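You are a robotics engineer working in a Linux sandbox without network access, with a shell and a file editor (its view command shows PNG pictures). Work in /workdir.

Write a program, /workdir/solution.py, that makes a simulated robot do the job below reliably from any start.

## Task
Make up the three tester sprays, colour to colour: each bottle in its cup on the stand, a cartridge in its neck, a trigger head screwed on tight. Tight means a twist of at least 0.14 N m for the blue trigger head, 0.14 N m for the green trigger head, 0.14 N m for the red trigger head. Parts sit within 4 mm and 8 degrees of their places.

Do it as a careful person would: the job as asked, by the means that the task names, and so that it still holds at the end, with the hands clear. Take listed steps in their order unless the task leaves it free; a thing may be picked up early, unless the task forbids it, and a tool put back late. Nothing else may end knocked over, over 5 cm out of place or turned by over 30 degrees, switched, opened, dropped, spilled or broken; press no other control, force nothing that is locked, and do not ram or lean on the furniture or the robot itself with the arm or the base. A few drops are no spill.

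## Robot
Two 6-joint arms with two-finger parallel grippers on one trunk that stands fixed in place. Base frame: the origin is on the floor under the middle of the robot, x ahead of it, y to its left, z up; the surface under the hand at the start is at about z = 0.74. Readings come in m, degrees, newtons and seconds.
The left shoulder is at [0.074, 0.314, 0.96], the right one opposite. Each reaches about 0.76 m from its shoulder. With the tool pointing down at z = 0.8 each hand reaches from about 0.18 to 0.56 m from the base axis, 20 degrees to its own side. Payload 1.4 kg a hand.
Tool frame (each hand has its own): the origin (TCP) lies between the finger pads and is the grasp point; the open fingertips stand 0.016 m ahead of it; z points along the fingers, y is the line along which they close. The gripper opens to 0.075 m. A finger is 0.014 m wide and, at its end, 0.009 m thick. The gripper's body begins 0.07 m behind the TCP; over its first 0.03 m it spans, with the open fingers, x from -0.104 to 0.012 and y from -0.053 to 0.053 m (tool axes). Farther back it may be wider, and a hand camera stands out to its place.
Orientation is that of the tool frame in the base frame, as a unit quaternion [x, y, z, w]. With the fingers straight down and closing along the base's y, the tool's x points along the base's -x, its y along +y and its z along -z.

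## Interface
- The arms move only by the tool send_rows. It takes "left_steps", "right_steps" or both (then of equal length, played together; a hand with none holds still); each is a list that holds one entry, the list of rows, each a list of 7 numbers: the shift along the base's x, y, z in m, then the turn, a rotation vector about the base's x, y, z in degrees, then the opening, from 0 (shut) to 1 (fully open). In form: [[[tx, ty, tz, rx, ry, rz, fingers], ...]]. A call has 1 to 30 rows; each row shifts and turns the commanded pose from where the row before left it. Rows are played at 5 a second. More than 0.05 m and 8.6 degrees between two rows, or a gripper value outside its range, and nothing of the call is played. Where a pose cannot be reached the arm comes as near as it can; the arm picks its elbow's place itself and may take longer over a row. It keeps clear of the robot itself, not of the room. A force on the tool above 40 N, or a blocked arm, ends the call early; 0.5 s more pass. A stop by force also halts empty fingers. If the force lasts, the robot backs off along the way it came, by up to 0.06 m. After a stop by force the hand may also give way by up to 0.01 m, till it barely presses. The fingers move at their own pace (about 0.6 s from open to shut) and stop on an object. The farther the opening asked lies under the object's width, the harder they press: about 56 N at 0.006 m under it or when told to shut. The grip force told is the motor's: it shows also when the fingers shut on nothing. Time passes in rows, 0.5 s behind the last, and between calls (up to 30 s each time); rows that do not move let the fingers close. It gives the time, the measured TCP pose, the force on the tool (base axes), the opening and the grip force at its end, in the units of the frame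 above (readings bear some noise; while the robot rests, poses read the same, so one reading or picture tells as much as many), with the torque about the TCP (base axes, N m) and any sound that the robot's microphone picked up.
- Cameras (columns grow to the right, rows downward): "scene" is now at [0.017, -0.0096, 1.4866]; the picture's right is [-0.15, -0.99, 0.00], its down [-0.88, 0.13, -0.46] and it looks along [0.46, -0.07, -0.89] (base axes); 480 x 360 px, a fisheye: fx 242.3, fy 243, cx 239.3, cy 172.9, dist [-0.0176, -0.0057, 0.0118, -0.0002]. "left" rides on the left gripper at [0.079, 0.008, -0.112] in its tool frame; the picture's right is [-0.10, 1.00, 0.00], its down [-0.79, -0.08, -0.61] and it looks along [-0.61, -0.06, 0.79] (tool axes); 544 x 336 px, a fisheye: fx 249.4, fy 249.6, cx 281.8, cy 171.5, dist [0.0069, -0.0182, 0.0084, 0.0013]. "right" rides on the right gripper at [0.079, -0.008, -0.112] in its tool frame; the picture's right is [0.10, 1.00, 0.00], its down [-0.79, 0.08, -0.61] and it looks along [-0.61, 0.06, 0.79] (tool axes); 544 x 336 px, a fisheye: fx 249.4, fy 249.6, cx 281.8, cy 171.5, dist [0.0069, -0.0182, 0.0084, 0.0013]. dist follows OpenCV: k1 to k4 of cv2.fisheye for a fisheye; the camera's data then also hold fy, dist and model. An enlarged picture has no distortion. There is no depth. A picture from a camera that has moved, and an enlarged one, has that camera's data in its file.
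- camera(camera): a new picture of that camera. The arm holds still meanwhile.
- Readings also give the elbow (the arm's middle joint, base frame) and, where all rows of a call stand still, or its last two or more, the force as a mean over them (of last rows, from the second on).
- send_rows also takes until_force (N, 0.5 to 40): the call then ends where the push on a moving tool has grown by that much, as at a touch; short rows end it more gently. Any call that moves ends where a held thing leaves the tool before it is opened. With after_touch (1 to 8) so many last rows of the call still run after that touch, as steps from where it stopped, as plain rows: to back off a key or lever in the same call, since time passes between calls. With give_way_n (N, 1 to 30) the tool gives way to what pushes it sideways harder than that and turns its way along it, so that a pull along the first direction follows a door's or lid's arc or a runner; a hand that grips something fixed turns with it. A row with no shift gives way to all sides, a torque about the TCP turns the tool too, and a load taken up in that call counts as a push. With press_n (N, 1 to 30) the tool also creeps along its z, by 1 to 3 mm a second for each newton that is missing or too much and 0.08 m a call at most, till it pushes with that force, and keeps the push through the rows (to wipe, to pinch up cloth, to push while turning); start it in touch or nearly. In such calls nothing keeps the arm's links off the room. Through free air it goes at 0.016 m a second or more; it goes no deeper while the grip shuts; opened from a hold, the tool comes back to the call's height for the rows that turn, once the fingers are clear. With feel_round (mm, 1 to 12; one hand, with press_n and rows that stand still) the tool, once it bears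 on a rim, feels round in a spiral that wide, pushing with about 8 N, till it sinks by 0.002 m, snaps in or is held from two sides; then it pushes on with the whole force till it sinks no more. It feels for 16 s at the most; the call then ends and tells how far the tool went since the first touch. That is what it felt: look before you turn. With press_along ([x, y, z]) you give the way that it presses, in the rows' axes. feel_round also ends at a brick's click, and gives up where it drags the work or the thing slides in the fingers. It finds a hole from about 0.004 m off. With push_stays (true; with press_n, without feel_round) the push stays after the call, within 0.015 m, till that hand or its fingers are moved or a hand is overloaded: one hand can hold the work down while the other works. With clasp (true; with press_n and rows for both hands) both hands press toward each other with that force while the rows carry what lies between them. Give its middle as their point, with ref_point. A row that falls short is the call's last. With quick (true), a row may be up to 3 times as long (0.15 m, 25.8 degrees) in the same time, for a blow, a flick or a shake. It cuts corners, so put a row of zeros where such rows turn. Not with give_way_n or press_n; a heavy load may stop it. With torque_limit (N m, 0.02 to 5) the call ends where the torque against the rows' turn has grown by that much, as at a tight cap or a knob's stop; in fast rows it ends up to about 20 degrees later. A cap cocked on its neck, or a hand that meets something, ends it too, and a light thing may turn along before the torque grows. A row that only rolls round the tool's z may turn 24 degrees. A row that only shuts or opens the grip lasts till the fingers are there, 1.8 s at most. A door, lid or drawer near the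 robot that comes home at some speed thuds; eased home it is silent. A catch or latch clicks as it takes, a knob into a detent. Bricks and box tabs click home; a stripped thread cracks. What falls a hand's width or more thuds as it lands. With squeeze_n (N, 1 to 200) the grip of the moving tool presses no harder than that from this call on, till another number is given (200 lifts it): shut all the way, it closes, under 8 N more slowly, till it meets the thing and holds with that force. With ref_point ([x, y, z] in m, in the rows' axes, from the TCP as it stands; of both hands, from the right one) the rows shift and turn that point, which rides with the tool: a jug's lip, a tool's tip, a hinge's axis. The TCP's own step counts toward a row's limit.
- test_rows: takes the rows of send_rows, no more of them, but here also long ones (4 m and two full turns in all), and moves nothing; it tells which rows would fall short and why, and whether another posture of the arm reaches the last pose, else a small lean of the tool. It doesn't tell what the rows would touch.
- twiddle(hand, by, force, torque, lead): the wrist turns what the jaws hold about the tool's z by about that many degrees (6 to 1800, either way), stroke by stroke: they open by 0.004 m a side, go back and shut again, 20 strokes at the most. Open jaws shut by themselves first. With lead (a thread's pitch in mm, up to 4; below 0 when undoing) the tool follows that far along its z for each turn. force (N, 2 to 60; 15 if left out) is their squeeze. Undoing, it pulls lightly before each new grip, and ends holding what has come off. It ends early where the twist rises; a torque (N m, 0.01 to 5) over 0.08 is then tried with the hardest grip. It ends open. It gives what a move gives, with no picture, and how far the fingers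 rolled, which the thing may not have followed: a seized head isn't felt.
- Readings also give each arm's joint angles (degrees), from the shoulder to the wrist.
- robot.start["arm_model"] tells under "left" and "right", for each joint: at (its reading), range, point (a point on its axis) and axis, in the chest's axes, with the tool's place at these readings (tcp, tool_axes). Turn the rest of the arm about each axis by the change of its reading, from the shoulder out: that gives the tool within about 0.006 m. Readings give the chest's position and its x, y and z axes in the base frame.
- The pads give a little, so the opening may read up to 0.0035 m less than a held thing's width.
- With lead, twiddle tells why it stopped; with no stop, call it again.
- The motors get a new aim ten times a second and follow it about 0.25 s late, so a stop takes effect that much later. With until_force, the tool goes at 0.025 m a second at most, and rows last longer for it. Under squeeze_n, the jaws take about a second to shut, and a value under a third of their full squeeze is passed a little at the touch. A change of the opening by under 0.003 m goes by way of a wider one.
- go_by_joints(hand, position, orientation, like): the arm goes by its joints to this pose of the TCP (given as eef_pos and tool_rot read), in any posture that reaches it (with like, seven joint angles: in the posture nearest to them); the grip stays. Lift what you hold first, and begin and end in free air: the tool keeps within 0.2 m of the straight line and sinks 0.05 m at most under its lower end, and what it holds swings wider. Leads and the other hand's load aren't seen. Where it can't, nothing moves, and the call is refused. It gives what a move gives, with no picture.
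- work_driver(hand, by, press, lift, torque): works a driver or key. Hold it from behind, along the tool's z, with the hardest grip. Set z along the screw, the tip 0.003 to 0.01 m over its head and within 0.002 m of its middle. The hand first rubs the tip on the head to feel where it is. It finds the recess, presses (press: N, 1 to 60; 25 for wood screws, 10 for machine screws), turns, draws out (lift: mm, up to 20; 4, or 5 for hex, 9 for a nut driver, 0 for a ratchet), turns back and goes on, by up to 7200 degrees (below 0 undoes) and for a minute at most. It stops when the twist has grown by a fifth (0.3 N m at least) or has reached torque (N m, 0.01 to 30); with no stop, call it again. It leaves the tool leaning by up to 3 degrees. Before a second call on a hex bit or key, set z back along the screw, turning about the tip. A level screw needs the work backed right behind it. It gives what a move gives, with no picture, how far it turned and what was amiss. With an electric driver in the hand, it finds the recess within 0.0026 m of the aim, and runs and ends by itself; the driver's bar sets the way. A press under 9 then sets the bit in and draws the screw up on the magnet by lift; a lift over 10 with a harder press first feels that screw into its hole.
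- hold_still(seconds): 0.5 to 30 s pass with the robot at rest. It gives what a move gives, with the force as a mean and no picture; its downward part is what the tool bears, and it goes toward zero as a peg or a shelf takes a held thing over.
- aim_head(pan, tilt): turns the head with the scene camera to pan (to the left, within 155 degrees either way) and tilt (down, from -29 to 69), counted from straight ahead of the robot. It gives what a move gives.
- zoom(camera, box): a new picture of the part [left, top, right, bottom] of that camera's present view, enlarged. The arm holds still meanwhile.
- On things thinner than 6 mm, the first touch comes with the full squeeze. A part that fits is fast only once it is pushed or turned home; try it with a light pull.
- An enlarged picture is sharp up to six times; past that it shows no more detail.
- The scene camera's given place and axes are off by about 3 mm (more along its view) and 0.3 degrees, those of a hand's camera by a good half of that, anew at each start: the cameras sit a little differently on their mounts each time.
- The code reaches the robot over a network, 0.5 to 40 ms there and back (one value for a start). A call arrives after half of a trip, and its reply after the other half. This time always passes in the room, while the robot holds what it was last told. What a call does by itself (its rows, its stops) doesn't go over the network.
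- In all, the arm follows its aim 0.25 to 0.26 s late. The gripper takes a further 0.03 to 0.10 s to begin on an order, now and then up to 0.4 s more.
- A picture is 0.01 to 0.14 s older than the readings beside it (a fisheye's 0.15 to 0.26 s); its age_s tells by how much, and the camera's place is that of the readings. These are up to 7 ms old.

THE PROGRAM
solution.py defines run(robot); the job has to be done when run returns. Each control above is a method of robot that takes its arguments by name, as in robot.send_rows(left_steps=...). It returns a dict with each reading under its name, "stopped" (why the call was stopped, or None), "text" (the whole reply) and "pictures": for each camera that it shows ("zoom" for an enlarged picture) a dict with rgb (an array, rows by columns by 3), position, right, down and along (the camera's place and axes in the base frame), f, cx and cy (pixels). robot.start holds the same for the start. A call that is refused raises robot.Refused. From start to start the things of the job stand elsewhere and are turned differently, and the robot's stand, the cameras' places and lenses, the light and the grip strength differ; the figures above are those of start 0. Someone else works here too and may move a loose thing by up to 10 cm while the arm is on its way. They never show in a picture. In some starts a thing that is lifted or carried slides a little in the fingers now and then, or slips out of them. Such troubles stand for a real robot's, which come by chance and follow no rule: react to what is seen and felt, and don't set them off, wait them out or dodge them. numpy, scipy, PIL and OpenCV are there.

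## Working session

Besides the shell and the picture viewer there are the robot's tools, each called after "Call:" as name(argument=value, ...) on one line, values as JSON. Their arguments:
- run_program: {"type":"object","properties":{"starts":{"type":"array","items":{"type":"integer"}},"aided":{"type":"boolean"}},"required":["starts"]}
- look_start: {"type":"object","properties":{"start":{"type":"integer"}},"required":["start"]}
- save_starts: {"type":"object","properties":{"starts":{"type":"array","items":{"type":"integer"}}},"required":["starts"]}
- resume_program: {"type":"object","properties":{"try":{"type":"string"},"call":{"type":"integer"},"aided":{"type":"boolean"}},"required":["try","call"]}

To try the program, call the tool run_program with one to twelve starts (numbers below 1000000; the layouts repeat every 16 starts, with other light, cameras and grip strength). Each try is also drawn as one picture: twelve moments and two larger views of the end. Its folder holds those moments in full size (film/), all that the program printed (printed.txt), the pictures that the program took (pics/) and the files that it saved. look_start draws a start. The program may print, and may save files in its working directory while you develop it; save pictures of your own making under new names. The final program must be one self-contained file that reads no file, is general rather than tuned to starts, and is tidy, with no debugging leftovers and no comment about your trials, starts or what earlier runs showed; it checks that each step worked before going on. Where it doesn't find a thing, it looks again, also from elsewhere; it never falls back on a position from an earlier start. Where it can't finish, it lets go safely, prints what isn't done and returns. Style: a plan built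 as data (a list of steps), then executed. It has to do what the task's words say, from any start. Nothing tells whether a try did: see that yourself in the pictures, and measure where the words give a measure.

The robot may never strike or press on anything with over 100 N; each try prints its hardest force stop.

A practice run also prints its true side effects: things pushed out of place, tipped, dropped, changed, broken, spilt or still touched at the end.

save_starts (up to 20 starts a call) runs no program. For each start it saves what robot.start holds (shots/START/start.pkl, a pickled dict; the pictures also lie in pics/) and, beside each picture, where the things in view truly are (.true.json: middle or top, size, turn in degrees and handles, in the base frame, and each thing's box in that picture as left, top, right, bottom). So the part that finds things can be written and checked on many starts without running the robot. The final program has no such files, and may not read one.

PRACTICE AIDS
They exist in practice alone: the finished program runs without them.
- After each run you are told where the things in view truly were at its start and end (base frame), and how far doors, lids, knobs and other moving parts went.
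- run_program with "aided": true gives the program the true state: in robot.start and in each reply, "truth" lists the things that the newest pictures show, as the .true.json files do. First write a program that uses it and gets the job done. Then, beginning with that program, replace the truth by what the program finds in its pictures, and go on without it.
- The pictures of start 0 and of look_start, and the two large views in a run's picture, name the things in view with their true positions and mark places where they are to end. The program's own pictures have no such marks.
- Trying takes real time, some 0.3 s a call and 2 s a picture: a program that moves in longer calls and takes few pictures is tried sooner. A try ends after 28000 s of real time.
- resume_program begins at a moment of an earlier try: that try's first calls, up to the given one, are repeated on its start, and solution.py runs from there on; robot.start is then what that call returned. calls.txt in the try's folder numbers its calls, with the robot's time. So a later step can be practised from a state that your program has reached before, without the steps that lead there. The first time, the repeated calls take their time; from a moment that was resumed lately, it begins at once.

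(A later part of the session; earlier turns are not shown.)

```bash
cd /workdir/src; cat devkit.py mock.py t_mock.py lib.py; tail -30 /tmp/m4.txt | cut -c1-200
```

```text
import os, pickle, time, sys
np.set_printoptions(precision=2, suppress=True, linewidth=220)
DEV = {'n': 0, 'truth': {}, 'save': True, 'dir': '.', 't0': time.time()}
TRUE_NAMES = {'stand': 'tester stand', 'rack': 'sprayer board'}
MID = {'bottle': 68, 'cartridge': 26.5, 'stand': 20.4, 'rack': 56}
def overlay(view, traces, scale=1):
    im = cv2.resize(np.clip(view.rgb, 0, 255).astype(np.uint8), None, fx=scale, fy=scale, interpolation=cv2.INTER_CUBIC)
    for t in traces:
        if t.view is view:
            for (u, v), o in zip((view.project(t.points()) + .5) * scale - .5, t.hits(t.bodies)):
                cv2.circle(im, (int(u * 8), int(v * 8)), 7, (0, 255, 255) if o else (255, 0, 255), -1, cv2.LINE_AA, 3)
    return np.ascontiguousarray(im if view.eye.name == 'scene' else im[::-1, ::-1])
def true_of(body):
    w = body.name.split()
    name = TRUE_NAMES.get(body.name) or {'bottle': '%s tester bottle', 'cartridge': '%s cartridge', 'head': '%s trigger head'}.get(w[-1], '%s') % w[0]
    return DEV['truth'].get(name)
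def vs_truth(body):
    t = true_of(body); k = body.name.split()[-1]
    if t is None: return ''
    c = body.pose.apply(mm(11.4, 0, -15.5) if k == 'head' else mm(z=MID[k]))
    return '%s dyaw %.0f lean %.1f/%d' % (((c - t['centre']) / MM).round(1), wrap(body.pose.yaw + 90 * (k == 'head') - t['yaw']), body.pose.lean, t['tilt'])
def short(b): return ''.join(w[0] if len(b.name.split()) > 1 and i == 0 else w[:3] for i, w in enumerate(b.name.split()))
def note_look(cell, views, traces):
    DEV['n'] += 1
    ag = ' '.join('%s:%d' % (short(b), 100 * a) for b in cell.things for a in [agreement(traces, b)] if 0 < a < 0.7 or b.anchor in cell.arms.values())
    print('  look %d %s [%s] %.0fs' % (DEV['n'], '+'.join(v.eye.name + ('' if v.dist is not None else 'Z') for v in views), ag, time.time() - DEV['t0']))
    if DEV['save']:
        ims = [overlay(v, traces) for v in views]; h = max(i.shape[0] for i in ims)
        cv2.imwrite(DEV['dir'] + '/look%03d.jpg' % DEV['n'], np.hstack([np.pad(i, ((0, h - i.shape[0]), (0, 0), (0, 0))) for i in ims])[..., ::-1], [1, 92])
def note(*a): print('   ', *a)
class Recorder:
    def __init__(self, robot):
        self.robot, self.start, self.Refused, self.log = robot, robot.start, robot.Refused, []
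    def __getattr__(self, name):
        def call(**kw):
            t0 = time.time(); r = getattr(self.robot, name)(**kw); DEV[name] = DEV.get(name, 0) + time.time() - t0
            self.log.append((name, kw, r))
            if DEV.get('trace'): print('      >', name, r.get('clock'))
            digest(r)
            return r
        return call
    def dump(self):
        DEV['save'] and pickle.dump((self.start, self.log), open('log.pkl', 'wb'))
        print('real time %d' % (time.time() - DEV['t0']), {k: int(DEV[k]) for k in ('send_rows', 'camera', 'zoom') if k in DEV}, 'cpu %d' % time.process_time())
def digest(r):
    t = r.get('truth') or []
    for x in (t['things'] if isinstance(t, dict) else t):
        old = DEV['truth'].get(x['name'])
        if old and 'centre' in x and not x['name'].endswith(('bottle', 'cartridge', 'head')) and np.linalg.norm(np.subtract(old['centre'], x['centre'])) > 0.0025:
            print('   MOVED', x['name'], old['centre'], old.get('yaw'), '->', x['centre'], x.get('yaw'))
        DEV['truth'][x['name']] = x
    for l in r.get('text', '').split('\n'):
        if l and 'pictures' in r and not r['pictures'] and not l.startswith(('clock', 'left_', 'right_', 'chest', 'head', 'left joints', 'right joints')): print('   !', l[:200])
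class Replay:
    class Refused(Exception): pass
    def __init__(self, run):
        self.start, self.log = pickle.load(open('/workdir/runs/%s/log.pkl' % run, 'rb')); self.i = 0
    def __getattr__(self, name):
        def call(**kw):
            j = self.i
            while self.log[j][0] != name: j += 1
            if name == 'send_rows' and j > self.i: return self.last
            self.i = j + 1; r = self.log[j][2]; digest(r)
            if name == 'send_rows': self.last = r
            return r
        return call
def freeze(cell, name):
    robot = cell.robot
    for o in [cell, *cell.arms.values()]: o.robot = None
    ids = {}
    def enc(o):
        if isinstance(o, (Body, Pose, Belief, View, Chain, Workplace)):
            if id(o) in ids: return ('@ref', ids[id(o)])
            ids[id(o)] = len(ids)
            return ('@obj', ids[id(o)], type(o).__name__, {k: enc(v) for k, v in vars(o).items() if k not in ('solids', 'blurs')})
        if isinstance(o, dict): return {k: enc(v) for k, v in o.items()}
        if isinstance(o, list): return [enc(v) for v in o]
        return o
    DEV['save'] and pickle.dump(enc(cell), open(name, 'wb'))
    for o in [cell, *cell.arms.values()]: o.robot = robot
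def thaw(robot, name):
    objs = {}
    def dec(o):
        if isinstance(o, tuple) and o and isinstance(o[0], str) and o[0] == '@ref': return objs[o[1]]
        if isinstance(o, tuple) and o and isinstance(o[0], str) and o[0] == '@obj':
            x = objs[o[1]] = object.__new__(globals()[o[2]])
            for k, v in o[3].items(): x.__dict__[k] = dec(v)
            if o[2] == 'View': x.blurs = {}
            if o[2] in ('Body', 'Part'): x.solids = ()
            return x
        if isinstance(o, dict): return {k: dec(v) for k, v in o.items()}
        if isinstance(o, list): return [dec(v) for v in o]
        return o
    cell = dec(pickle.load(open(name, 'rb')))
    for o in [cell, *cell.arms.values()]: o.robot = robot
    for n, b in cell.fixtures.items(): b.solids = fixture_shape(n)
    for k, b in cell.parts.items(): b.solids = part_shape(*k)
    for a in cell.arms.values(): a.solids = hand_shape(a.gap)
    return cell
import json, glob, copy
class Mock:
    class Refused(Exception): pass
    def __init__(self, n, seed=0, events=None):
        self.start = pickle.load(open('/workdir/shots/%d/start.pkl' % n, 'rb'))
        self.rng = np.random.default_rng(seed + n); self.clock = 0; self.calls = 0; self.pics = 0; self.events = events or (lambda m: None)
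        T = {}
        for f in glob.glob('/workdir/shots/%d/**/*.true.json' % n, recursive=True):
            for x in json.load(open(f))['things']: T[x['name']] = x
        self.fix = {k: Body(k, fixture_shape(k)) for k in FIXTURES}
        for k, name in (('stand', 'tester stand'), ('rack', 'sprayer board')): self.fix[k].local = upright([*T[name]['centre'][:2], COUNTER], T[name]['yaw'])
        c = np.mean([T[c + ' tester bottle']['centre'] for c in COLOURS], 0); self.fix['board'].local = upright([c[0], c[1] - 0.038, COUNTER], -90)
        self.parts = {}
        for kind, (f, slots) in SLOTS.items():
            for i, c in enumerate(COLOURS):
                p = self.parts[kind, c] = Part(kind, c); p.anchor = self.fix[f]
                if kind != 'cup':
                    t = T[{'bottle': '%s tester bottle', 'cartridge': '%s cartridge', 'head': '%s trigger head'}[kind] % c]['centre']
                    i = np.argmin([np.linalg.norm(p.anchor.pose.apply(mm(*s))[:2] - t[:2]) for s in slots])
                p.local = Pose(p=mm(*slots[i]))
        self.arms = {}
        for side in ('left', 'right'):
            a = self.arms[side] = Body(side); a.chain = Chain(self.start['arm_model'][side]); a.q = np.array(self.start[side + '_joint angles'])[a.chain.moving]
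            a.cmd = a.chain.pose(a.q); a.qc = a.q.copy(); a.gap = 75.0; a.held = None; a.off = self.rng.normal(size=6) * 1.2; a.torque = 0
            a.mount = (Pose(p=[0, 0, 0.96]) @ a.chain.tool).inv() @ camera_pose(self.start['pictures'][side]); self.place(a)
        self.head = camera_pose(self.start['pictures']['scene']); self.warned = set(); self.rays = {}; self.pan = self.start['head pan, tilt']
    def place(self, a):
        a.local = Pose(p=[0, 0, 0.96]) @ a.chain.pose(a.q + a.off); a.solids = hand_shape(a.gap)
    def reply(self, stopped=None):
        r = {'stopped': stopped, 'clock': round(self.clock, 1), 'pictures': {}, 'text': ''}
        for s, a in self.arms.items():
            q = np.zeros(7); q[a.chain.moving] = a.q
            r.update({s + '_eef_pos': list(a.chain.pose(a.q).p + [0, 0, 0.96]), s + '_joint angles': list(q.round(1)), s + '_finger_gap': a.gap * MM, s + '_force': [0, 0, 0], s + '_ft_torque': [0, 0, 0.12 + a.torque], s + '_grasp_force': 50.0 * (a.gap < 40)})
        return r
    def warn(self, *a):
        if a[:2] not in self.warned: self.warned.add(a[:2]); print('   MOCK', *a, 'at %.0f' % self.clock)
    def holder(self, p): return self.parts[KINDS[p.kind].holder, p.colour]
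    def grip(self, a, want):
        if a.held and want > a.gap + 1:
            p, a.held = a.held, None
            if p.anchor is a: self.settle(p)
        if a.held: return
        if want < 20:
            for p in self.parts.values():
                if p.kind == 'cup' or p.anchor in self.arms.values(): continue
                pad = np.array([a.pose.apply(mm(x, 0, z)) for x in (-6, 0, 6) for z in (0, 7, 14)])
                loc = p.pose.inv().apply(pad)
                inside = [s for s in p.solids if s.traced and s.distance(loc).min() < 1 * MM]
                if inside and not (p.kind != 'head' and any(q.anchor is p and q.kind == 'head' for q in self.parts.values())):
                    y = p.pose.R.T @ a.pose.R[:, 1]; want = max(np.ptp(s.corners @ y) for s in inside) / MM - 1.2
                    a.held = p
                    if p.kind == 'head' and p.anchor.name.endswith('bottle'):
                        if want < 33 or abs(a.pose.p[2] - p.pose.p[2]) > 0.04:
                            skew = wrap(p.pose.yaw - a.pose.heading, 180); want = 23; p.screwed += skew; p.local = p.local.turned(-skew, p.local.p)
                    else:
                        loc = a.pose.inv() @ p.pose; off = loc.apply(mm(z=(p.pose.inv().apply(a.pose.p))[2] / MM))[1]
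                        if abs(off) > 3 * MM: self.warn('off-centre grip', p.name, off / MM)
                        p.local = Pose(rot([0, self.rng.normal() * 1.5 * DEG, 0]), [0, -off, 0]) @ loc; p.anchor = a
                    break
        a.gap = max(want, 0)
    def settle(self, p):
        h = self.holder(p); loc = h.pose.inv() @ p.pose; k = KINDS[p.kind]
        if np.linalg.norm(loc.p[:2]) < 5 * MM and loc.p[2] / MM < k.seat + k.depth:
            p.anchor, p.local = h, upright(mm(z=k.seat), loc.yaw if p.kind != 'bottle' else np.clip(wrap(loc.yaw, 180), -5, 5)); return
        self.drop(p)
    def drop(self, p, where=None):
        P = p.pose; k = KINDS[p.kind]
        if where is None and P.lean < 6 and p.kind != 'head' and P.p[2] < COUNTER + 0.012:
            p.anchor, p.local = None, upright([*P.p[:2], COUNTER], P.yaw); print('   MOCK stood', p.name); return
        R = rot_z(self.rng.uniform(0, 360)) @ rot([90 * DEG, 0, 0]); r = {'bottle': 19.2, 'cartridge': 12.3, 'head': 18}[p.kind]
        xy = where if where is not None else P.p[:2]
        p.anchor, p.local = None, Pose(R, [*xy, COUNTER + r * MM]); print('   MOCK dropped', p.name, p.local.p, 'axis', bearing(R[:, 2]))
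    def send_rows(self, left_steps=None, right_steps=None, torque_limit=None, squeeze_n=None):
        self.calls += 1; self.clock += 0.6; stopped = None
        side, rows = ('left', left_steps[0]) if left_steps else ('right', right_steps[0]); a = self.arms[side]
        assert 1 <= len(rows) <= 30
        for row in rows:
            assert np.linalg.norm(row[:3]) <= 0.05 and np.linalg.norm(row[3:6]) <= 8.6, row
        for row in rows:
            self.clock += 0.2; a.cmd = a.cmd.moved(np.array(row[:6]) * np.repeat([1, DEG], 3))
            q, ok = a.chain.inverse([a.cmd], a.qc); a.qc = q[0]
            if not ok[0] or (a.qc < a.chain.limits[0] - .01).any() or (a.qc > a.chain.limits[1] + .01).any(): self.warn('unreachable', side, a.cmd.p)
            h0 = a.pose.heading; a.q = np.clip(a.q, a.qc - JOINT_LAG[1] * 1.05, a.qc - JOINT_LAG[0] * 0.95); self.place(a)
            if abs(row[6] * 75 - a.gap) > 3 and not (a.held and row[6] * 75 < a.gap): self.clock += 0.4 * (not any(row[:6])); self.grip(a, row[6] * 75); self.place(a)
            p = a.held; a.torque = 0
            if p and p.anchor is a:
                h = self.holder(p); loc = h.pose.inv() @ p.pose; k = KINDS[p.kind]; tip = loc.apply(mm(z=k.tip)); z = loc.p[2] / MM - k.seat
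                if k.depth - 8 < z < k.depth and 2.2 * k.slack * MM < np.linalg.norm(tip[:2]) < 0.03: self.warn('misses holder', p.name, tip[:2] / MM)
                if p.kind == 'head' and z < 1 and np.linalg.norm(tip[:2]) < 0.01: self.settle(p)
            elif p:
                d = h0 - a.pose.heading; d = min(d, 540 - p.screwed + 0.0); over = h0 - a.pose.heading - d; a.over = max(getattr(a, 'over', 0) + over, 0) if p.screwed + d >= 540 else 0
                p.screwed += d; p.local = upright(mm(z=THREAD_TOP - p.screwed / 120), p.local.yaw - d); a.torque = np.clip((p.screwed - 511) / 29, 0, 1) * 0.2 + 0.14 * a.over
                if a.torque > 1.2: self.warn('hard stop', p.name, a.torque)
                if torque_limit and a.torque > torque_limit: stopped = 'stopped: torque'; a.cmd = a.chain.pose(a.q); a.qc = a.q.copy(); break
            balls = hand_balls(a.gap); c = a.pose.apply(balls[:, :3])
            if c[:, 2].min() < COUNTER + 0.004: self.warn('hand on counter', side)
            for b in [*self.fix.values(), *self.parts.values(), self.arms['left' if side == 'right' else 'right']]:
                if b is p or np.linalg.norm(b.pose.p - a.pose.p) > 0.45: continue
                pts, rad = c, balls[:, 3]
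                d = min((s.distance(b.pose.inv().apply(pts)) - rad).min() for s in b.solids)
                if d < -3 * MM and a.gap > 45 or d < -9 * MM: self.warn('hand touches', b.name, side, round(d / MM))
                if p and p.anchor is a and b is not self.holder(p) and b.anchor is not self.holder(p) and b is not self.holder(p).anchor and b.name != SLOTS[p.kind][0]:
                    pts = p.pose.apply(np.concatenate([s.corners[::3] for s in p.solids])); d = min(s.distance(b.pose.inv().apply(pts)).min() for s in b.solids)
                    if d < -2 * MM: self.warn(p.name + ' touches', b.name, round(d / MM))
            stopped = self.events(self)
            if stopped: a.cmd = a.chain.pose(a.q); a.qc = a.q.copy(); break
        return self.reply(stopped)
    def aim_head(self, pan, tilt):
        self.clock += 1.1; pivot = self.head.p
        self.head = Pose(rot_z(pan) @ rot([0, (tilt - self.pan[1]) * DEG, 0]) @ rot_z(-self.pan[0]) @ self.head.R, pivot); self.pan = pan, tilt
        return self.reply()
    def eye(self, cam):
        if cam == 'scene': return self.head, self.head
        a = self.arms[cam]; return a.pose @ a.mount, Pose(p=[0, 0, 0.96]) @ a.chain.pose(a.q) @ a.mount
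    def unproject(self, P, uv):
        xy = (uv - [P['cx'] + PIXEL_CENTRE, P['cy'] + PIXEL_CENTRE]) / [P['f'], P.get('fy', P['f'])]; r = np.linalg.norm(xy, axis=-1) + 1e-9
        if 'dist' in P:
            th = r.copy(); k = P['dist']
            for _ in range(6): t2 = np.minimum(th, 1.4) ** 2; th = r / (1 + t2 * (k[0] + t2 * (k[1] + t2 * (k[2] + t2 * k[3]))))
        else: th = np.arctan(r)
        return np.concatenate([xy / r[..., None] * np.sin(th)[..., None], np.cos(th)[..., None]], -1)
    def render(self, P, w, h, true, told):
        self.pics += 1
        rays = self.unproject(P, np.stack(np.meshgrid(np.arange(w), np.arange(h)), -1).reshape(-1, 2).astype(float)) @ true.R.T
        depth = np.full(len(rays), np.inf); img = np.tile(np.float32(RGB['counter']), (len(rays), 1))
        for clear in (False, True):
            for b in [*self.fix.values(), *self.parts.values(), *self.arms.values()]:
                ss = [s for s in b.solids if s.clear == clear]
                if not ss: continue
                pose = b.pose; e = pose.inv().apply(true.p); cs = np.concatenate([s.corners for s in ss]); c = cs.mean(0); rad = np.linalg.norm(cs - c, axis=1).max(); to = pose.apply(c) - true.p
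                near = np.nonzero((to @ to - np.maximum(rays @ to, 0) ** 2 < rad ** 2))[0]; lr = rays[near] @ pose.R
                for s in ss:
                    d = s.depth(e, lr); m = d < depth[near]; i = near[m]; depth[i] = d[m]
                    img[i] = np.float32(RGB[s.colour]) if not clear else 0.85 * np.float32(RGB[s.colour]) + 0.15 * img[i]
        img = cv2.GaussianBlur(img.reshape(h, w, 3), (0, 0), 0.7) + self.rng.normal(size=(h, w, 3)) * 2
        return dict(P, rgb=np.clip(img, 0, 255).astype(np.uint8), position=told.p, right=told.R[:, 0], down=told.R[:, 1], along=told.R[:, 2])
    def camera(self, camera):
        P = self.start['pictures'][camera]; h, w = P['rgb'].shape[:2]
        return {'pictures': {camera: self.render(P, w, h, *self.eye(camera))}, 'text': ''}
    def zoom(self, camera, box):
        P = self.start['pictures'][camera]; l, t, r, b = box; true, told = self.eye(camera)
        h, w = P['rgb'].shape[:2]; assert 0 <= l < r <= w and 0 <= t < b <= h, box
        z = self.unproject(P, np.array([[l, (t + b) / 2], [r, (t + b) / 2], [(l + r) / 2, t], [(l + r) / 2, b]], float)); z = z[:, :2] / z[:, 2:]
        f = 400 / np.ptp(z, axis=0).max(); c = 200 - f * (z.min(0) + z.max(0)) / 2
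        return {'pictures': {'zoom': self.render({'f': f, 'cx': c[0], 'cy': c[1]}, 400, 400, true, told)}, 'text': ''}
    def verdict(self):
        bad = [p.name for p in self.parts.values() if p.kind != 'cup' and (p.anchor is not self.holder(p) or p.kind == 'head' and p.screwed < 535)]
        print('VERDICT', bad or 'ok', 'clock %.0f calls %d pics %d' % (self.clock, self.calls, self.pics))
import sys
exec(open('/workdir/src/lib.py').read()); exec(open('/workdir/src/mock.py').read())
exec(compile(open('/workdir/src/'+sys.argv[1]).read(), sys.argv[1], 'exec'))
DEV['save'] = False
for n in sys.argv[2:]:
    print('=== layout', n); m = Mock(int(n)); run(m); m.verdict()
import glob
for _f in sorted(glob.glob('/workdir/src/[a-z]_*.py')):
    if not _f.split('/')[-1].startswith(('x_','t_')): exec(compile(open(_f).read(), _f, 'exec'))
exec(compile(open('/workdir/src/devkit.py').read(), 'devkit', 'exec'))
    slid [ 0.3  -0.02 -0.05  0.02 -0.35  0.  ] gap 34.8 
         creep [-0.57  0.48 -0.83 -0.08  0.04 -0.06]
  look 54 right+leftZ [rhea:100] 129s
    confirm [('red head', 100), ('stand', 97)]
    slid [ 0.01 -0.   -0.03  0.01 -0.07  0.02] gap 34.8 
    miss [ 0.56 -0.41  0.86] lean 0.1 sd [1.37 1.83 0.33]
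    sink 106 [ 0.03  0.01 -0.05 -0.01  0.02  0.  ] [0, 0, 0] 
    sink -1.5 [ 0.1   0.04  0.1  -0.02 -0.03  0.02] [0, 0, 0] 
    turned 100 of 100, all 100 [-0.05 -0.09 -0.25] [0, 0, 0] 0.12 
  look 55 right+leftZ [] 132s
    confirm [('red head', 100)]
    seen [ -0.07   0.05 125.6 ] lean 0.1 yaw -148.4 
DONE True
STEP 11 tighten red head clock 341.7 379.3 call 267
    stroke left 0 -41 48 done 100
  look 56 left [] 134s
    confirm [('red head', 98)]
    at grip [-0.01  0.08  1.04 -0.01  0.01  0.1 ]
    gap 23.0 [-0.01  0.08  1.04 -0.01  0.01  0.1 ] 50.0 
    turned 30 of 30, all 130 [-0.09 -0.11  0.17] [0, 0, 0] 0.12 
    stroke right 10 109 38 done 130
  look 57 right [] 137s
    confirm [('red head', 95)]
    at grip [ 0.1   0.17  1.16 -0.01 -0.11  0.1 ]
    gap 23.0 [ 0.1   0.17  1.16 -0.01 -0.11  0.1 ] 50.0 
    turned 150 of 150, all 290 [ 0.06 -0.17 -0.2 ] [0, 0, 0] 0.12 
    stroke right 0 129 28 done 290
TROUBLE the right arm cannot reach [ 0.48 -0.1   1.  ]
real time 140 {'send_rows': 12, 'camera': 17, 'zoom': 14} cpu 139
VERDICT ['red head'] clock 411 calls 196 pics 89
```

Call:
run_program(starts=[3,0], aided=true)

```text
start 3: the program ran to its end; ended at 219 s after 177 calls; force stops 0; side effects: tester pod blue is still touched; picture: runs/014_start3/film.png
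truly, at the start (base frame, m): tester stand middle [0.451, 0.027, 0.76], turned -114.0 degrees; blue tester bottle middle [0.46, 0.353, 0.816], turned -90.0 degrees; blue cartridge middle [0.55, 0.265, 0.774], turned -90.0 degrees; green tester bottle middle [0.55, 0.353, 0.816], turned -90.0 degrees; green cartridge middle [0.37, 0.265, 0.774], turned -90.0 degrees; red tester bottle middle [0.37, 0.353, 0.816], turned -90.0 degrees; red cartridge middle [0.46, 0.265, 0.774], turned -90.0 degrees; blue trigger head middle [0.545, -0.297, 0.836], turned 5.0 degrees; green trigger head middle [0.456, -0.305, 0.836], turned 5.0 degrees; red trigger head middle [0.366, -0.314, 0.836], turned 5.0 degrees; sprayer board middle [0.455, -0.294, 0.796], turned -85.0 degrees; shelf divider middle [0.36, 0.547, 0.775], turned 0.0 degrees; tester leaflet middle [0.741, -0.02, 0.873], turned -84.0 degrees; shelf divider middle [0.41, 0.547, 0.775], turned 0.0 degrees; bath cleaner card middle [0.294, 0.724, 0.778], turned -90.0 degrees; shelf divider middle [0.46, 0.547, 0.775], turned 0.0 degrees
truly, at the end (base frame, m): tester stand middle [0.451, 0.027, 0.76], turned -114.0 degrees; blue tester bottle middle [0.503, 0.132, 0.817], turned -114.0 degrees; blue cartridge middle [0.544, 0.265, 0.775], turned -90.0 degrees; green tester bottle middle [0.456, 0.025, 0.817], turned -114.0 degrees; green cartridge middle [0.455, 0.024, 0.869], turned -121.0 degrees; red tester bottle middle [0.407, -0.084, 0.817], turned -115.0 degrees; red cartridge middle [0.407, -0.083, 0.869], turned -130.0 degrees; blue trigger head middle [0.545, -0.297, 0.836], turned 5.0 degrees; green trigger head middle [0.456, -0.305, 0.836], turned 5.0 degrees; red trigger head middle [0.366,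 -0.314, 0.836], turned 5.0 degrees; bottle board middle [0.458, 0.315, 0.756], turned -90.0 degrees; shelf divider middle [0.56, 0.547, 0.775], turned 0.0 degrees; shelf divider middle [0.51, 0.547, 0.775], turned 0.0 degrees; sprayer board middle [0.455, -0.294, 0.796], turned -85.0 degrees; shelf divider middle [0.46, 0.547, 0.775], turned 0.0 degrees; divider holder middle [0.46, 0.547, 0.75], turned -90.0 degrees
r [0.46, 0.547, 0.775] 0.0 -> [0.56, 0.547, 0.775] 0.0
   MOVED shelf divider [0.56, 0.547, 0.775] 0.0 -> [0.51, 0.547, 0.775] 0.0
   MOVED shelf divider [0.51, 0.547, 0.775] 0.0 -> [0.46, 0.547, 0.775] 0.0
         creep [-0.56 -2.01 -2.49  0.01  0.41 -0.45]
   MOVED shelf divider [0.46, 0.547, 0.775] 0.0 -> [0.56, 0.547, 0.775] 0.0
   MOVED shelf divider [0.56, 0.547, 0.775] 0.0 -> [0.51, 0.547, 0.775] 0.0
   MOVED shelf divider [0.51, 0.547, 0.775] 0.0 -> [0.46, 0.547, 0.775] 0.0
         creep [ 0.45 -2.02  1.07  0.36  0.03 -1.33]
   MOVED shelf divider [0.46, 0.547, 0.775] 0.0 -> [0.56, 0.547, 0.775] 0.0
   MOVED shelf divider [0.56, 0.547, 0.775] 0.0 -> [0.51, 0.547, 0.775] 0.0
   MOVED shelf divider [0.51, 0.547, 0.775] 0.0 -> [0.46, 0.547, 0.775] 0.0
         creep [ 0.63 -1.02  1.94  0.82 -0.07 -2.52]
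   MOVED shelf divider [0.46, 0.547, 0.775] 0.0 -> [0.56, 0.547, 0.775] 0.0
   MOVED shelf divider [0.56, 0.547, 0.775] 0.0 -> [0.51, 0.547, 0.775] 0.0
   MOVED shelf divider [0.51, 0.547, 0.775] 0.0 -> [0.46, 0.547, 0.775] 0.0
         creep [ 0.63 -1.12  2.04  0.81 -0.07 -2.53]
   MOVED shelf divider [0.46, 0.547, 0.775] 0.0 -> [0.56, 0.547, 0.775] 0.0
   MOVED shelf divider [0.56, 0.547, 0.775] 0.0 -> [0.51, 0.547, 0.775] 0.0
   MOVED shelf divider [0.51, 0.547, 0.775] 0.0 -> [0.46, 0.547, 0.775] 0.0
    at grip [-0.12  0.62 -1.91 -1.04 -0.07  2.97]
   MOVED shelf divider [0.46, 0.547, 0.775] 0.0 -> [0.56, 0.547, 0.775] 0.0
   MOVED shelf divider [0.56, 0.547, 0.775] 0.0 -> [0.51, 0.547, 0.775] 0.0
   MOVED shelf divider [0.51, 0.547, 0.775] 0.0 -> [0.46, 0.547, 0.775] 0.0
    gap 0.0 [ 3.62  0.12 -1.22 -1.09 -0.99  3.05] 39.5 [ 2.9 -0.7 -0.6] dyaw -1 lean 0.3/12
TROUBLE the blue cartridge is not in the fingers
   MOVED shelf divider [0.46, 0.547, 0.775] 0.0 -> [0.56, 0.547, 0.775] 0.0
   MOVED shelf divider [0.56, 0.547, 0.775] 0.0 -> [0.51, 0.547, 0.775] 0.0
   MOVED shelf divider [0.51, 0.547, 0.775] 0.0 -> [0.46, 0.547, 0.775] 0.0
   MOVED shelf divider [0.46, 0.547, 0.775] 0.0 -> [0.56, 0.547, 0.775] 0.0
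   MOVED shelf divider [0.56, 0.547, 0.775] 0.0 -> [0.51, 0.547, 0.775] 0.0
   MOVED shelf divider [0.51, 0.547, 0.775] 0.0 -> [0.46, 0.547, 0.775] 0.0
   MOVED shelf divider [0.46, 0.547, 0.775] 0.0 -> [0.56, 0.547, 0.775] 0.0
   MOVED shelf divider [0.56, 0.547, 0.775] 0.0 -> [0.51, 0.547, 0.775] 0.0
   MOVED shelf divider [0.51, 0.547, 0.775] 0.0 -> [0.46, 0.547, 0.775] 0.0
real time 407 {'send_rows': 219, 'camera': 81, 'zoom': 58} cpu 48

start 0: the program ran to its end; ended at 595 s after 428 calls; force stops 0; side effects: tester head red is still touched; picture: runs/014_start0/film.png
truly, at the start (base frame, m): tester stand middle [0.421, 0.043, 0.76], turned -101.0 degrees; blue tester bottle middle [0.46, 0.353, 0.816], turned -90.0 degrees; blue cartridge middle [0.55, 0.265, 0.774], turned -90.0 degrees; green tester bottle middle [0.55, 0.353, 0.816], turned -90.0 degrees; green cartridge middle [0.37, 0.265, 0.774], turned -90.0 degrees; red tester bottle middle [0.37, 0.353, 0.816], turned -90.0 degrees; red cartridge middle [0.46, 0.265, 0.774], turned -90.0 degrees; blue trigger head middle [0.552, -0.302, 0.836], turned 5.0 degrees; green trigger head middle [0.462, -0.309, 0.836], turned 5.0 degrees; red trigger head middle [0.373, -0.316, 0.836], turned 5.0 degrees; sprayer board middle [0.461, -0.298, 0.796], turned -85.0 degrees; shelf divider middle [0.36, 0.547, 0.775], turned 0.0 degrees; shelf divider middle [0.41, 0.547, 0.775], turned 0.0 degrees; shelf divider middle [0.46, 0.547, 0.775], turned 0.0 degrees; bath cleaner card middle [0.294, 0.724, 0.778], turned -90.0 degrees; divider holder middle [0.46, 0.547, 0.75], turned -90.0 degrees
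truly, at the end (base frame, m): tester stand middle [0.421, 0.043, 0.76], turned -101.0 degrees; blue tester bottle middle [0.449, 0.158, 0.817], turned -104.0 degrees; blue cartridge middle [0.448, 0.159, 0.869], turned -119.0 degrees; green tester bottle middle [0.426, 0.042, 0.817], turned -106.0 degrees; green cartridge middle [0.425, 0.042, 0.869], turned -123.0 degrees; red tester bottle middle [0.402, -0.074, 0.817], turned -102.0 degrees; red cartridge middle [0.402, -0.073, 0.869], turned -130.0 degrees; blue trigger head middle [0.442, 0.149, 0.855], turned -39.0 degrees; green trigger head middle [0.419, 0.033, 0.855], turned -39.0 degrees; red trigger head middle [0.407, -0.073, 0.995], turned 124.0 degrees; bottle board middle [0.459, 0.315, 0.756], turned -90.0 degrees; sprayer board middle [0.457, -0.298, 0.796], turned -86.0 degrees; shelf divider middle [0.36, 0.547, 0.775], turned 0.0 degrees; shelf divider middle [0.41, 0.547, 0.775], turned 0.0 degrees; shelf divider middle [0.46, 0.547, 0.775], turned 0.0 degrees; tester leaflet middle [0.747, 0.008, 0.873], turned -84.0 degrees
OVED shelf divider [0.36, 0.547, 0.775] 0.0 -> [0.41, 0.547, 0.775] 0.0
   MOVED shelf divider [0.41, 0.547, 0.775] 0.0 -> [0.46, 0.547, 0.775] 0.0
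         creep [ 2.78  4.62  0.73  0.75 -0.64 -0.24]
   MOVED shelf divider [0.46, 0.547, 0.775] 0.0 -> [0.36, 0.547, 0.775] 0.0
   MOVED shelf divider [0.36, 0.547, 0.775] 0.0 -> [0.41, 0.547, 0.775] 0.0
   MOVED shelf divider [0.41, 0.547, 0.775] 0.0 -> [0.46, 0.547, 0.775] 0.0
   MOVED shelf divider [0.46, 0.547, 0.775] 0.0 -> [0.36, 0.547, 0.775] 0.0
   MOVED shelf divider [0.36, 0.547, 0.775] 0.0 -> [0.41, 0.547, 0.775] 0.0
   MOVED shelf divider [0.41, 0.547, 0.775] 0.0 -> [0.46, 0.547, 0.775] 0.0
   MOVED shelf divider [0.46, 0.547, 0.775] 0.0 -> [0.36, 0.547, 0.775] 0.0
   MOVED shelf divider [0.36, 0.547, 0.775] 0.0 -> [0.41, 0.547, 0.775] 0.0
   MOVED shelf divider [0.41, 0.547, 0.775] 0.0 -> [0.46, 0.547, 0.775] 0.0
  look 76 right+leftZ [rac:42 bcup:68 rhea:98] 1127s
    confirm [('red head', 98), ('stand', 89)]
    slid [-0.01 -0.   -0.    0.01 -0.01 -0.  ] gap 33.9 [-1.9 -1.1 -0.1] dyaw -2 lean 1.0/2
    miss [-2.55 -4.04 -0.55] lean 1.0 sd [0.83 0.88 0.24]
   MOVED shelf divider [0.46, 0.547, 0.775] 0.0 -> [0.36, 0.547, 0.775] 0.0
   MOVED shelf divider [0.36, 0.547, 0.775] 0.0 -> [0.41, 0.547, 0.775] 0.0
   MOVED shelf divider [0.41, 0.547, 0.775] 0.0 -> [0.46, 0.547, 0.775] 0.0
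    sink 106 [-0.4  -0.55 12.42  0.81 -1.29 -0.02] [3.5, 3.5, 6.8] [-1.7 -1.6 -0.7] dyaw -2 lean 0.6/1
   MOVED shelf divider [0.46, 0.547, 0.775] 0.0 -> [0.36, 0.547, 0.775] 0.0
   MOVED shelf divider [0.36, 0.547, 0.775] 0.0 -> [0.41, 0.547, 0.775] 0.0
   MOVED shelf divider [0.41, 0.547, 0.775] 0.0 -> [0.46, 0.547, 0.775] 0.0
TROUBLE the red head does not go into the red bottle
   MOVED shelf divider [0.46, 0.547, 0.775] 0.0 -> [0.36, 0.547, 0.775] 0.0
   MOVED shelf divider [0.36, 0.547, 0.775] 0.0 -> [0.41, 0.547, 0.775] 0.0
   MOVED shelf divider [0.41, 0.547, 0.775] 0.0 -> [0.46, 0.547, 0.775] 0.0
   MOVED shelf divider [0.46, 0.547, 0.775] 0.0 -> [0.36, 0.547, 0.775] 0.0
   MOVED shelf divider [0.36, 0.547, 0.775] 0.0 -> [0.41, 0.547, 0.775] 0.0
   MOVED shelf divider [0.41, 0.547, 0.775] 0.0 -> [0.46, 0.547, 0.775] 0.0
   MOVED shelf divider [0.46, 0.547, 0.775] 0.0 -> [0.36, 0.547, 0.775] 0.0
   MOVED shelf divider [0.36, 0.547, 0.775] 0.0 -> [0.41, 0.547, 0.775] 0.0
   MOVED shelf divider [0.41, 0.547, 0.775] 0.0 -> [0.46, 0.547, 0.775] 0.0
real time 1138 {'send_rows': 760, 'camera': 161, 'zoom': 112} cpu 106
```

```bash
cd /workdir; sed -i "s/if old and 'centre' in x and not x\['name'\].endswith(('bottle', 'cartridge', 'head'))/if old and 'centre' in x and x['name'] in ('tester stand', 'sprayer board', 'bottle board')/" src/devkit.py; grep -v "MOVED shelf" runs/014_start3/printed.txt | cut -c1-190
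```

```text
  look 1 sceneZ+scene [] 15s
    stand [444.19  26.01 740.  ] -114.89923184148876 [-6.8 -1.   0.4] dyaw -1 lean 0.0/0
  look 2 sceneZ+scene [] 21s
    board [456.77 312.92 740.01] -90.54970637643918 
  look 3 sceneZ+scene [] 26s
    rack [ 446.71 -294.97  740.  ] -84.88221320275396 [-8.3 -1.   0. ] dyaw 0 lean 0.0/0
  look 4 left [bcup:60 rbot:31] 31s
    moved by [-3.07  2.39 -0.58 -3.1  -1.46  1.48]
  look 5 left [bcup:63] 38s
    moved by [-2.59  1.69 -2.18  0.63  1.15  0.91]
  look 6 right [bcup:66] 43s
    moved by [-8.73  2.62 -1.    1.15 -1.82  2.25]
  look 7 right [bcup:52] 50s
    moved by [ 1.3  -2.41  0.56 -0.43 -0.48 -0.71]
STEP 0 transfer red bottle clock 22.1 29.1 call 15
    grip red bottle [ 18.9   25.   -10.   -34.59]
  look 8 left [bcup:67] 58s
    confirm [('red bottle', 70)]
    part moved by [-5.16  7.   -0.72 -0.8  -0.5  -0.47] [-3.   0.8 -0. ] dyaw -0 lean 0.1/0
         creep [-1.05 -1.09  0.32 -0.19 -0.08 -0.4 ]
         creep [-0.56 -0.58  1.98  0.06 -0.16 -0.94]
    at grip [ 0.56  0.58 -1.98 -0.06  0.16  0.94]
    gap 25.5 [ 0.36  0.97 -2.2   0.07  0.24  1.1 ] 51.5 [-3.  -0.2 -0. ] dyaw -0 lean 0.1/0
  look 9 left+rightZ [bcup:66 bbot:55 rbot:73] 81s
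    confirm [('red bottle', 73), ('stand', 92)]
    slid [-0.27  0.69  0.21 -0.43 -0.29 -0.23] gap 25.5 [-6.5  3.2  0.7] dyaw -0 lean 0.6/1
         creep [-0.47 -1.01 -0.44 -0.28  0.03  0.03]
         creep [-0.69 -0.06 -0.04 -0.09  0.05 -0.25]
  look 10 left+rightZ [bcup:68 gcup:60 bbot:65 rbot:73] 91s
    confirm [('red bottle', 73), ('stand', 90)]
    slid [ 0.41  0.   -0.15 -0.02  0.16 -0.05] gap 25.5 [-5.3  1.3  2.4] dyaw -0 lean 0.3/0
    miss [ 1.96 -1.07  0.67] lean 0.3 sd [0.31 0.32 0.32]
         creep [-1.96  1.07 -0.68  0.05  0.27 -0.35]
         creep [-0.95  0.04  3.86 -0.21  0.09 -0.42]
         creep [-0.94  0.37  3.66 -0.15  0.08 -0.51]
         creep [-1.02  1.53  1.13  0.08  0.28 -0.43]
  look 11 left+rightZ [bcup:58 bbot:60 rbot:79] 103s
    confirm [('red bottle', 79), ('stand', 89)]
    slid [ 0.11 -0.06 -0.26  0.01  0.04 -0.05] gap 25.5 [-4.9  1.4  2.3] dyaw -0 lean 0.1/0
    miss [-1.89  1.16 -0.51] lean 0.1 sd [0.29 0.29 0.3 ]
         creep [-2.36  0.16 -3.74  0.42  0.17 -0.23]
         creep [-1.16 -0.21 -0.57  0.03  0.33 -0.1 ]
         creep [ 0.74 -0.56  1.83 -0.13  0.17  0.04]
  look 12 left+rightZ [bbot:55 rbot:74] 114s
    confirm [('red bottle', 74), ('stand', 90)]
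    slid [ 0.01 -0.02 -0.24  0.02 -0.02  0.02] gap 25.5 [-5.3  1.3  1.8] dyaw 0 lean 0.2/0
    miss [-1.12  1.14 -1.94] lean 0.2 sd [0.27 0.27 0.29]
    sink 18.7 [ 0.57 -0.75  2.99 -0.16 -0.28 -0.01] [4.7, -5.2, 1.8] [-4.9  0.6  1.8] dyaw 0 lean 0.5/1
    sink -1.5 [-0.47 -0.35  4.55 -0.19 -0.23  0.03] [0.3, -1.0, 1.5] [-6.   1.   1.1] dyaw 0 lean 0.5/1
  look 13 left+rightZ [bcup:51 gcup:58] 128s
    confirm [('red bottle', 89)]
    seen [ 0.47  0.26 -0.23] lean 0.3 yaw 0.4 [-5.7  0.6 -0.1] dyaw 1 lean 0.3/0
DONE True
STEP 1 transfer green bottle clock 62.8 29.1 call 45
    grip green bottle [ 18.83  30.     0.   -24.57]
  look 14 left [] 137s
    confirm [('green bottle', 78)]
    part moved by [ 2.54 -0.34  0.75  0.09  0.28  0.06] [-2.8 -1.  -0. ] dyaw -0 lean 0.1/0
         creep [-1.13 -2.69 -2.64  0.21  0.31 -0.09]
         creep [-1.37 -0.49 -1.71  0.59  0.37  0.34]
         creep [ 0.66 -0.08  0.89  0.63  0.03  0.36]
    at grip [-0.66  0.08 -0.89 -0.63 -0.03 -0.36]
    gap 25.5 [-0.66 -0.02 -1.28 -0.69  0.   -0.28] 51.9 [-2.8 -1.  -0. ] dyaw -0 lean 0.1/0
  look 15 left+rightZ [gcup:57 bbot:63 gbot:82] 155s
    confirm [('green bottle', 82), ('stand', 90)]
    slid [-2.58  1.15  1.53 -0.33 -1.12  0.39] gap 25.5 [-4.  -0.3  0.7] dyaw -1 lean 0.9/1
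         creep [-2.49 -1.15 -3.31  0.16  0.14 -0.24]
         creep [-0.78  0.31 -0.09  0.07  0.17  0.02]
  look 16 left+rightZ [boa:68 gcup:66 bbot:51 gbot:81] 165s
    confirm [('green bottle', 81), ('stand', 82)]
    slid [-0.22 -0.01  0.34 -0.05  0.2  -0.06] gap 25.5 [-4.8  0.8 -0.1] dyaw -1 lean 0.3/1
    miss [ 1.47  2.56 -0.87] lean 0.3 sd [0.35 0.36 0.37]
         creep [-1.48 -2.55  0.86 -0.25 -0.15 -0.25]
         creep [-0.89 -0.54  1.18 -0.3  -0.08 -0.29]
  look 17 left+rightZ [boa:65 gcup:66 bbot:56 gbot:81] 172s
    confirm [('green bottle', 81), ('stand', 81)]
    slid [ 0.17 -0.02 -0.02  0.04  0.12  0.06] gap 25.5 [-4.6 -0.4 -0.1] dyaw -1 lean 0.3/1
    miss [ 0.77  0.37 -0.9 ] lean 0.3 sd [0.33 0.32 0.37]
    sink 18.7 [-0.02 -0.22  0.05 -0.01  0.08  0.06] [0.7, 0.0, 1.8] [-4.  -0.9  0.8] dyaw -1 lean 0.3/1
    sink -1.5 [ 0.85 -0.83  1.91  0.   -0.08  0.06] [0.2, 0.4, 4.1] [-3.9 -0.5  0.5] dyaw -1 lean 0.3/1
  look 18 left+rightZ [gcup:65 bbot:68 rbot:69] 185s
    confirm [('green bottle', 89)]
    seen [-0.34  0.26 -0.32] lean 0.4 yaw 1.0 [-4.7 -0.3 -0.2] dyaw 0 lean 0.4/0
DONE True
STEP 2 transfer blue bottle clock 91.7 29.1 call 68
    grip blue bottle [ 18.96  30.    10.   -13.98]
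  look 19 left [] 192s
    confirm [('blue bottle', 85)]
    part moved by [-0.38  0.41  0.3  -0.16 -0.07  0.18] [-2.6 -0.  -0. ] dyaw -1 lean 0.1/0
         creep [-0.66 -0.72 -1.    0.29 -0.2   0.14]
    at grip [ 0.66  0.72  1.   -0.29  0.2  -0.14]
    gap 25.3 [ 1.65  0.73  1.22 -0.29 -0.01 -0.26] 51.7 [-2.6  1.  -0. ] dyaw -1 lean 0.1/0
  look 20 left+rightZ [bcup:61 bbot:79] 205s
    confirm [('blue bottle', 79), ('stand', 82)]
    slid [-1.75  0.46  1.09 -0.12 -0.56  0.11] gap 25.3 [-2.8  0.3  0.2] dyaw -1 lean 0.3/1
         creep [-2.58 -1.98 -1.73 -0.02  0.23 -0.06]
         creep [ 0.56 -1.7   1.99 -0.11 -0.12 -0.2 ]
         creep [ 1.46 -0.26  2.29 -0.05 -0.2  -0.22]
         creep [ 1.82 -0.04  3.1  -0.08 -0.31 -0.18]
  look 21 left+rightZ [bcup:69 bbot:73] 219s
    confirm [('blue bottle', 73), ('stand', 82)]
    slid [ 0.    0.01  0.08  0.1  -0.02  0.22] gap 25.3 [-3.6 -0.4  0.4] dyaw -1 lean 0.3/1
    miss [-2.06  1.08 -3.42] lean 0.3 sd [0.43 0.38 0.38]
         creep [-1.81 -3.43 -2.11 -0.13  0.23 -0.12]
         creep [ 0.12 -1.42  0.52 -0.16 -0.07 -0.03]
         creep [ 0.9   0.02  0.92 -0.1  -0.14 -0.05]
  look 22 left+rightZ [bbot:72] 229s
    confirm [('blue bottle', 72), ('stand', 82)]
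    slid [-0.24  0.    0.12 -0.01 -0.06  0.01] gap 24.9 [-3.5 -0.1  0. ] dyaw -1 lean 0.1/1
    miss [-0.63  0.34 -0.79] lean 0.1 sd [0.38 0.33 0.36]
    sink 18.7 [ 0.3  -0.64  1.22  0.   -0.1   0.04] [0.6, 1.7, 2.7] [-3.8  0.1  0. ] dyaw -1 lean 0.1/1
    sink -1.5 [ 0.29 -0.26  1.81  0.02 -0.29  0.08] [2.4, 0.0, 2.4] [-2.5  0.5  0.4] dyaw -1 lean 0.3/0
  look 23 left+rightZ [bcup:69] 241s
    confirm [('blue bottle', 81)]
    seen [ 0.07  0.06 -0.2 ] lean 0.3 yaw 1.3 [-3.2 -0.2 -0.1] dyaw 0 lean 0.3/0
DONE True
STEP 3 transfer red cartridge clock 123.0 29.1 call 94
    grip red cartridge [ 19.43  25.   -10.   -50.  ]
  look 24 left [] 250s
    confirm [('red cartridge', 96)]
    part moved by [-5.58  1.01  1.08  0.02 -0.73 -0.01] [-3.3  0.3  0.5] dyaw -1 lean 0.3/0
         creep [ 0.16 -0.83  0.54 -0.04 -0.37 -0.16]
    at grip [-0.16  0.83 -0.54  0.04  0.37  0.16]
    gap 21.9 [ 0.23  0.44 -1.01 -0.15  0.17  0.1 ] 52.0 [-3.3 -0.7 -0.5] dyaw -2 lean 0.3/0
  look 25 left+rightZ [bcup:45 gcup:47 rcar:65] 265s
    confirm [('red cartridge', 65), ('stand', 83)]
    slid [ 0.69  0.09 -0.77 -0.09  0.16  0.02] gap 22.2 [-6.   1.2  0.4] dyaw -2 lean 2.2/1
         creep [ 6.51 -3.   -0.17 -1.38 -1.57  0.17]
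         creep [-0.43  1.2  -2.21 -0.63  0.16  1.78]
         creep [ 0.28  0.7   0.28 -0.65  0.19  1.9 ]
         creep [-0.14  0.95  0.1  -0.71  0.3   2.2 ]
  look 26 left+rightZ [bcup:40 gcup:46 bbot:66 gcar:54 rcar:54] 276s
    confirm [('red cartridge', 54), ('stand', 81)]
    slid [ 0.93  0.   -0.21  0.01  0.6   0.  ] gap 22.2 [-5.  -0.2  2.1] dyaw -2 lean 0.8/1
    miss [ 1.05 -1.47  1.63] lean 0.8 sd [0.32 0.54 0.43]
         creep [-3.08 -0.29 -1.99  0.3  -0.03 -0.02]
         creep [ 0.15  1.22  0.95  0.1  -0.2   0.35]
         creep [ 0.68  0.62  1.32  0.12 -0.13  0.45]
         creep [ 0.23  0.39  1.26 -0.09  0.12  1.13]
  look 27 left+rightZ [bcup:48 gcup:47 gcar:63 rcar:55] 289s
    confirm [('red cartridge', 55), ('stand', 82)]
    slid [ 0.35  0.02  0.08 -0.01  0.08  0.02] gap 22.2 [-5.4 -0.7  1.7] dyaw -2 lean 0.2/1
    miss [-0.4   0.81 -1.69] lean 0.2 sd [0.3  0.48 0.42]
         creep [-2.67 -0.24 -2.67  0.35  0.21 -0.46]
         creep [-0.72  1.08 -2.06  0.32  0.1   0.02]
         creep [ 1.25 -1.01  3.14 -0.16 -0.33  0.02]
         creep [ 0.49 -0.93  2.97 -0.27 -0.08  0.59]
  look 28 left+rightZ [bcup:50 gcup:48 rcar:52] 302s
    confirm [('red cartridge', 52), ('stand', 83)]
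    slid [ 0.32 -0.01 -0.01  0.02  0.09 -0.01] gap 22.2 [-5.4 -0.3  1.4] dyaw -1 lean 0.3/1
    miss [-1.64  1.22 -3.03] lean 0.3 sd [0.31 0.44 0.35]
         creep [-1.6  -0.54 -2.63  0.19  0.07 -0.08]
         creep [-0.6  -0.09  1.18  0.11 -0.    0.03]
         creep [-0.24 -0.15  1.58  0.07 -0.05  0.06]
  look 29 left+rightZ [bcup:46 gcup:40 gcar:59 rcar:63] 311s
    confirm [('red cartridge', 63), ('stand', 81)]
    slid [ 0.03  0.02  0.11 -0.02 -0.14  0.01] gap 22.2 [-5.1 -0.6  1.2] dyaw -2 lean 0.1/1
    miss [-0.2   0.87 -2.2 ] lean 0.1 sd [0.3  0.42 0.35]
    sink 28.5 [-0.99 -0.08 -4.11  0.44  0.39 -0.1 ] [8.1, -8.3, 2.3] [-4.8 -1.   1.3] dyaw -2 lean 0.4/1
    sink -1.5 [ 0.31 -1.84  3.27 -0.34 -0.33 -0.16] [7.3, -6.9, 3.0] [-5.1 -1.2  1.7] dyaw -2 lean 0.6/2
  look 30 left+rightZ [bcup:46 gcup:64 gcar:26] 323s
    confirm [('red cartridge', 92)]
    seen [-0.05  0.08 93.93] lean 0.2 yaw -15.8 [-5.8 -0.5  0.4] dyaw -1 lean 0.1/0
DONE True
STEP 4 transfer green cartridge clock 168.2 29.1 call 133
    grip green cartridge [ 19.43  25.   -10.   -40.  ]
  look 31 left [bcup:10 rbot:66] 330s
    confirm [('green cartridge', 96)]
    part moved by [-1.13  0.7  -0.19  0.01 -0.24 -0.17] [-2.   1.2  0.5] dyaw -1 lean 0.6/0
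         creep [ 1.84  1.32 -0.41  0.13 -0.37  0.34]
         creep [-0.19  0.53 -0.06  0.33  0.05  0.23]
    at grip [ 0.19 -0.53  0.06 -0.33 -0.05 -0.23]
    gap 21.9 [ 0.69 -0.53  0.16 -0.35 -0.2  -0.22] 52.1 [-2.   1.2 -0.5] dyaw -1 lean 0.6/1
  look 32 left+rightZ [bcup:51 gcar:62] 344s
    confirm [('green cartridge', 62), ('stand', 83)]
    slid [ 2.54  0.66  0.24 -0.45 -0.21  0.26] gap 21.8 [-4.2 -1.6  0.2] dyaw -0 lean 0.5/2
         creep [-2.13 -2.46 -2.66  0.24  0.18 -0.28]
         creep [ 0.08 -0.13 -0.34  0.13 -0.08  0.19]
  look 33 left+rightZ [bcup:53 gcar:65] 353s
    confirm [('green cartridge', 65), ('stand', 82)]
    slid [-0.23  0.05  0.16 -0.02 -0.38  0.02] gap 21.8 [-4.8 -1.4 -0.1] dyaw -1 lean 0.4/1
    miss [-0.13  0.95  0.6 ] lean 0.4 sd [0.35 0.46 0.39]
         creep [-0.55 -2.18  0.02  0.18  0.14 -0.23]
         creep [ 1.46  0.23  1.65  0.04 -0.03  0.13]
         creep [ 1.09 -0.01  1.76 -0.05  0.11  0.72]
         creep [ 0.93 -0.    2.37 -0.13  0.07  0.81]
  look 34 left+rightZ [bcup:53 gcar:64] 364s
    confirm [('green cartridge', 64), ('stand', 81)]
    slid [-0.32  0.01  0.07  0.01 -0.38 -0.01] gap 21.8 [-4.2 -1.  -0.4] dyaw -1 lean 0.3/2
    miss [-1.53  0.47 -2.64] lean 0.3 sd [0.31 0.41 0.36]
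         creep [-1.37 -1.   -0.88  0.35  0.34 -0.34]
         creep [-0.96 -0.81  1.24  0.19  0.15  0.02]
         creep [0.06 0.66 1.45 0.19 0.14 0.23]
         creep [0.19 0.65 1.55 0.17 0.12 0.23]
  look 35 left+rightZ [bcup:52 gcar:67] 375s
    confirm [('green cartridge', 67), ('stand', 80)]
    slid [-0.01 -0.02  0.04  0.04 -0.15 -0.02] gap 21.8 [-3.9 -1.2 -0.5] dyaw -1 lean 0.3/2
    miss [-0.22  0.21 -1.78] lean 0.3 sd [0.3  0.38 0.34]
    sink 28.5 [ 0.19 -0.84  2.57 -0.1  -0.22 -0.18] [7.2, -4.2, 1.7] [-4.1 -1.7  0.8] dyaw -1 lean 0.6/2
    sink -1.5 [-0.45 -1.25  4.06 -0.34 -0.36 -0.41] [1.5, 0.2, 1.9] [-3.7 -1.2  0.3] dyaw -2 lean 0.9/1
  look 36 left+rightZ [bcup:57] 387s
    confirm [('green cartridge', 98)]
    seen [ 0.54 -0.17 93.75] lean 0.6 yaw -7.7 [-4.  -0.2  0. ] dyaw -1 lean 0.4/0
DONE True
STEP 5 transfer blue cartridge clock 206.5 29.1 call 166
    grip blue cartridge [ 19.46  25.     0.   -20.  ]
  look 37 left [bbot:57] 395s
    confirm [('blue cartridge', 95)]
    part moved by [-5.59  1.73  1.86 -0.22 -0.87 -0.34] [-1.1 -0.7  0.4] dyaw -1 lean 0.3/0
         creep [-0.56 -2.01 -2.49  0.01  0.41 -0.45]
         creep [ 0.45 -2.02  1.07  0.36  0.03 -1.33]
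         creep [ 0.63 -1.02  1.94  0.82 -0.07 -2.52]
         creep [ 0.63 -1.12  2.04  0.81 -0.07 -2.53]
    at grip [-0.12  0.62 -1.91 -1.04 -0.07  2.97]
    gap 0.0 [ 3.62  0.12 -1.22 -1.09 -0.99  3.05] 39.5 [ 2.9 -0.7 -0.6] dyaw -1 lean 0.3/12
TROUBLE the blue cartridge is not in the fingers
real time 407 {'send_rows': 219, 'camera': 81, 'zoom': 58} cpu 48
```

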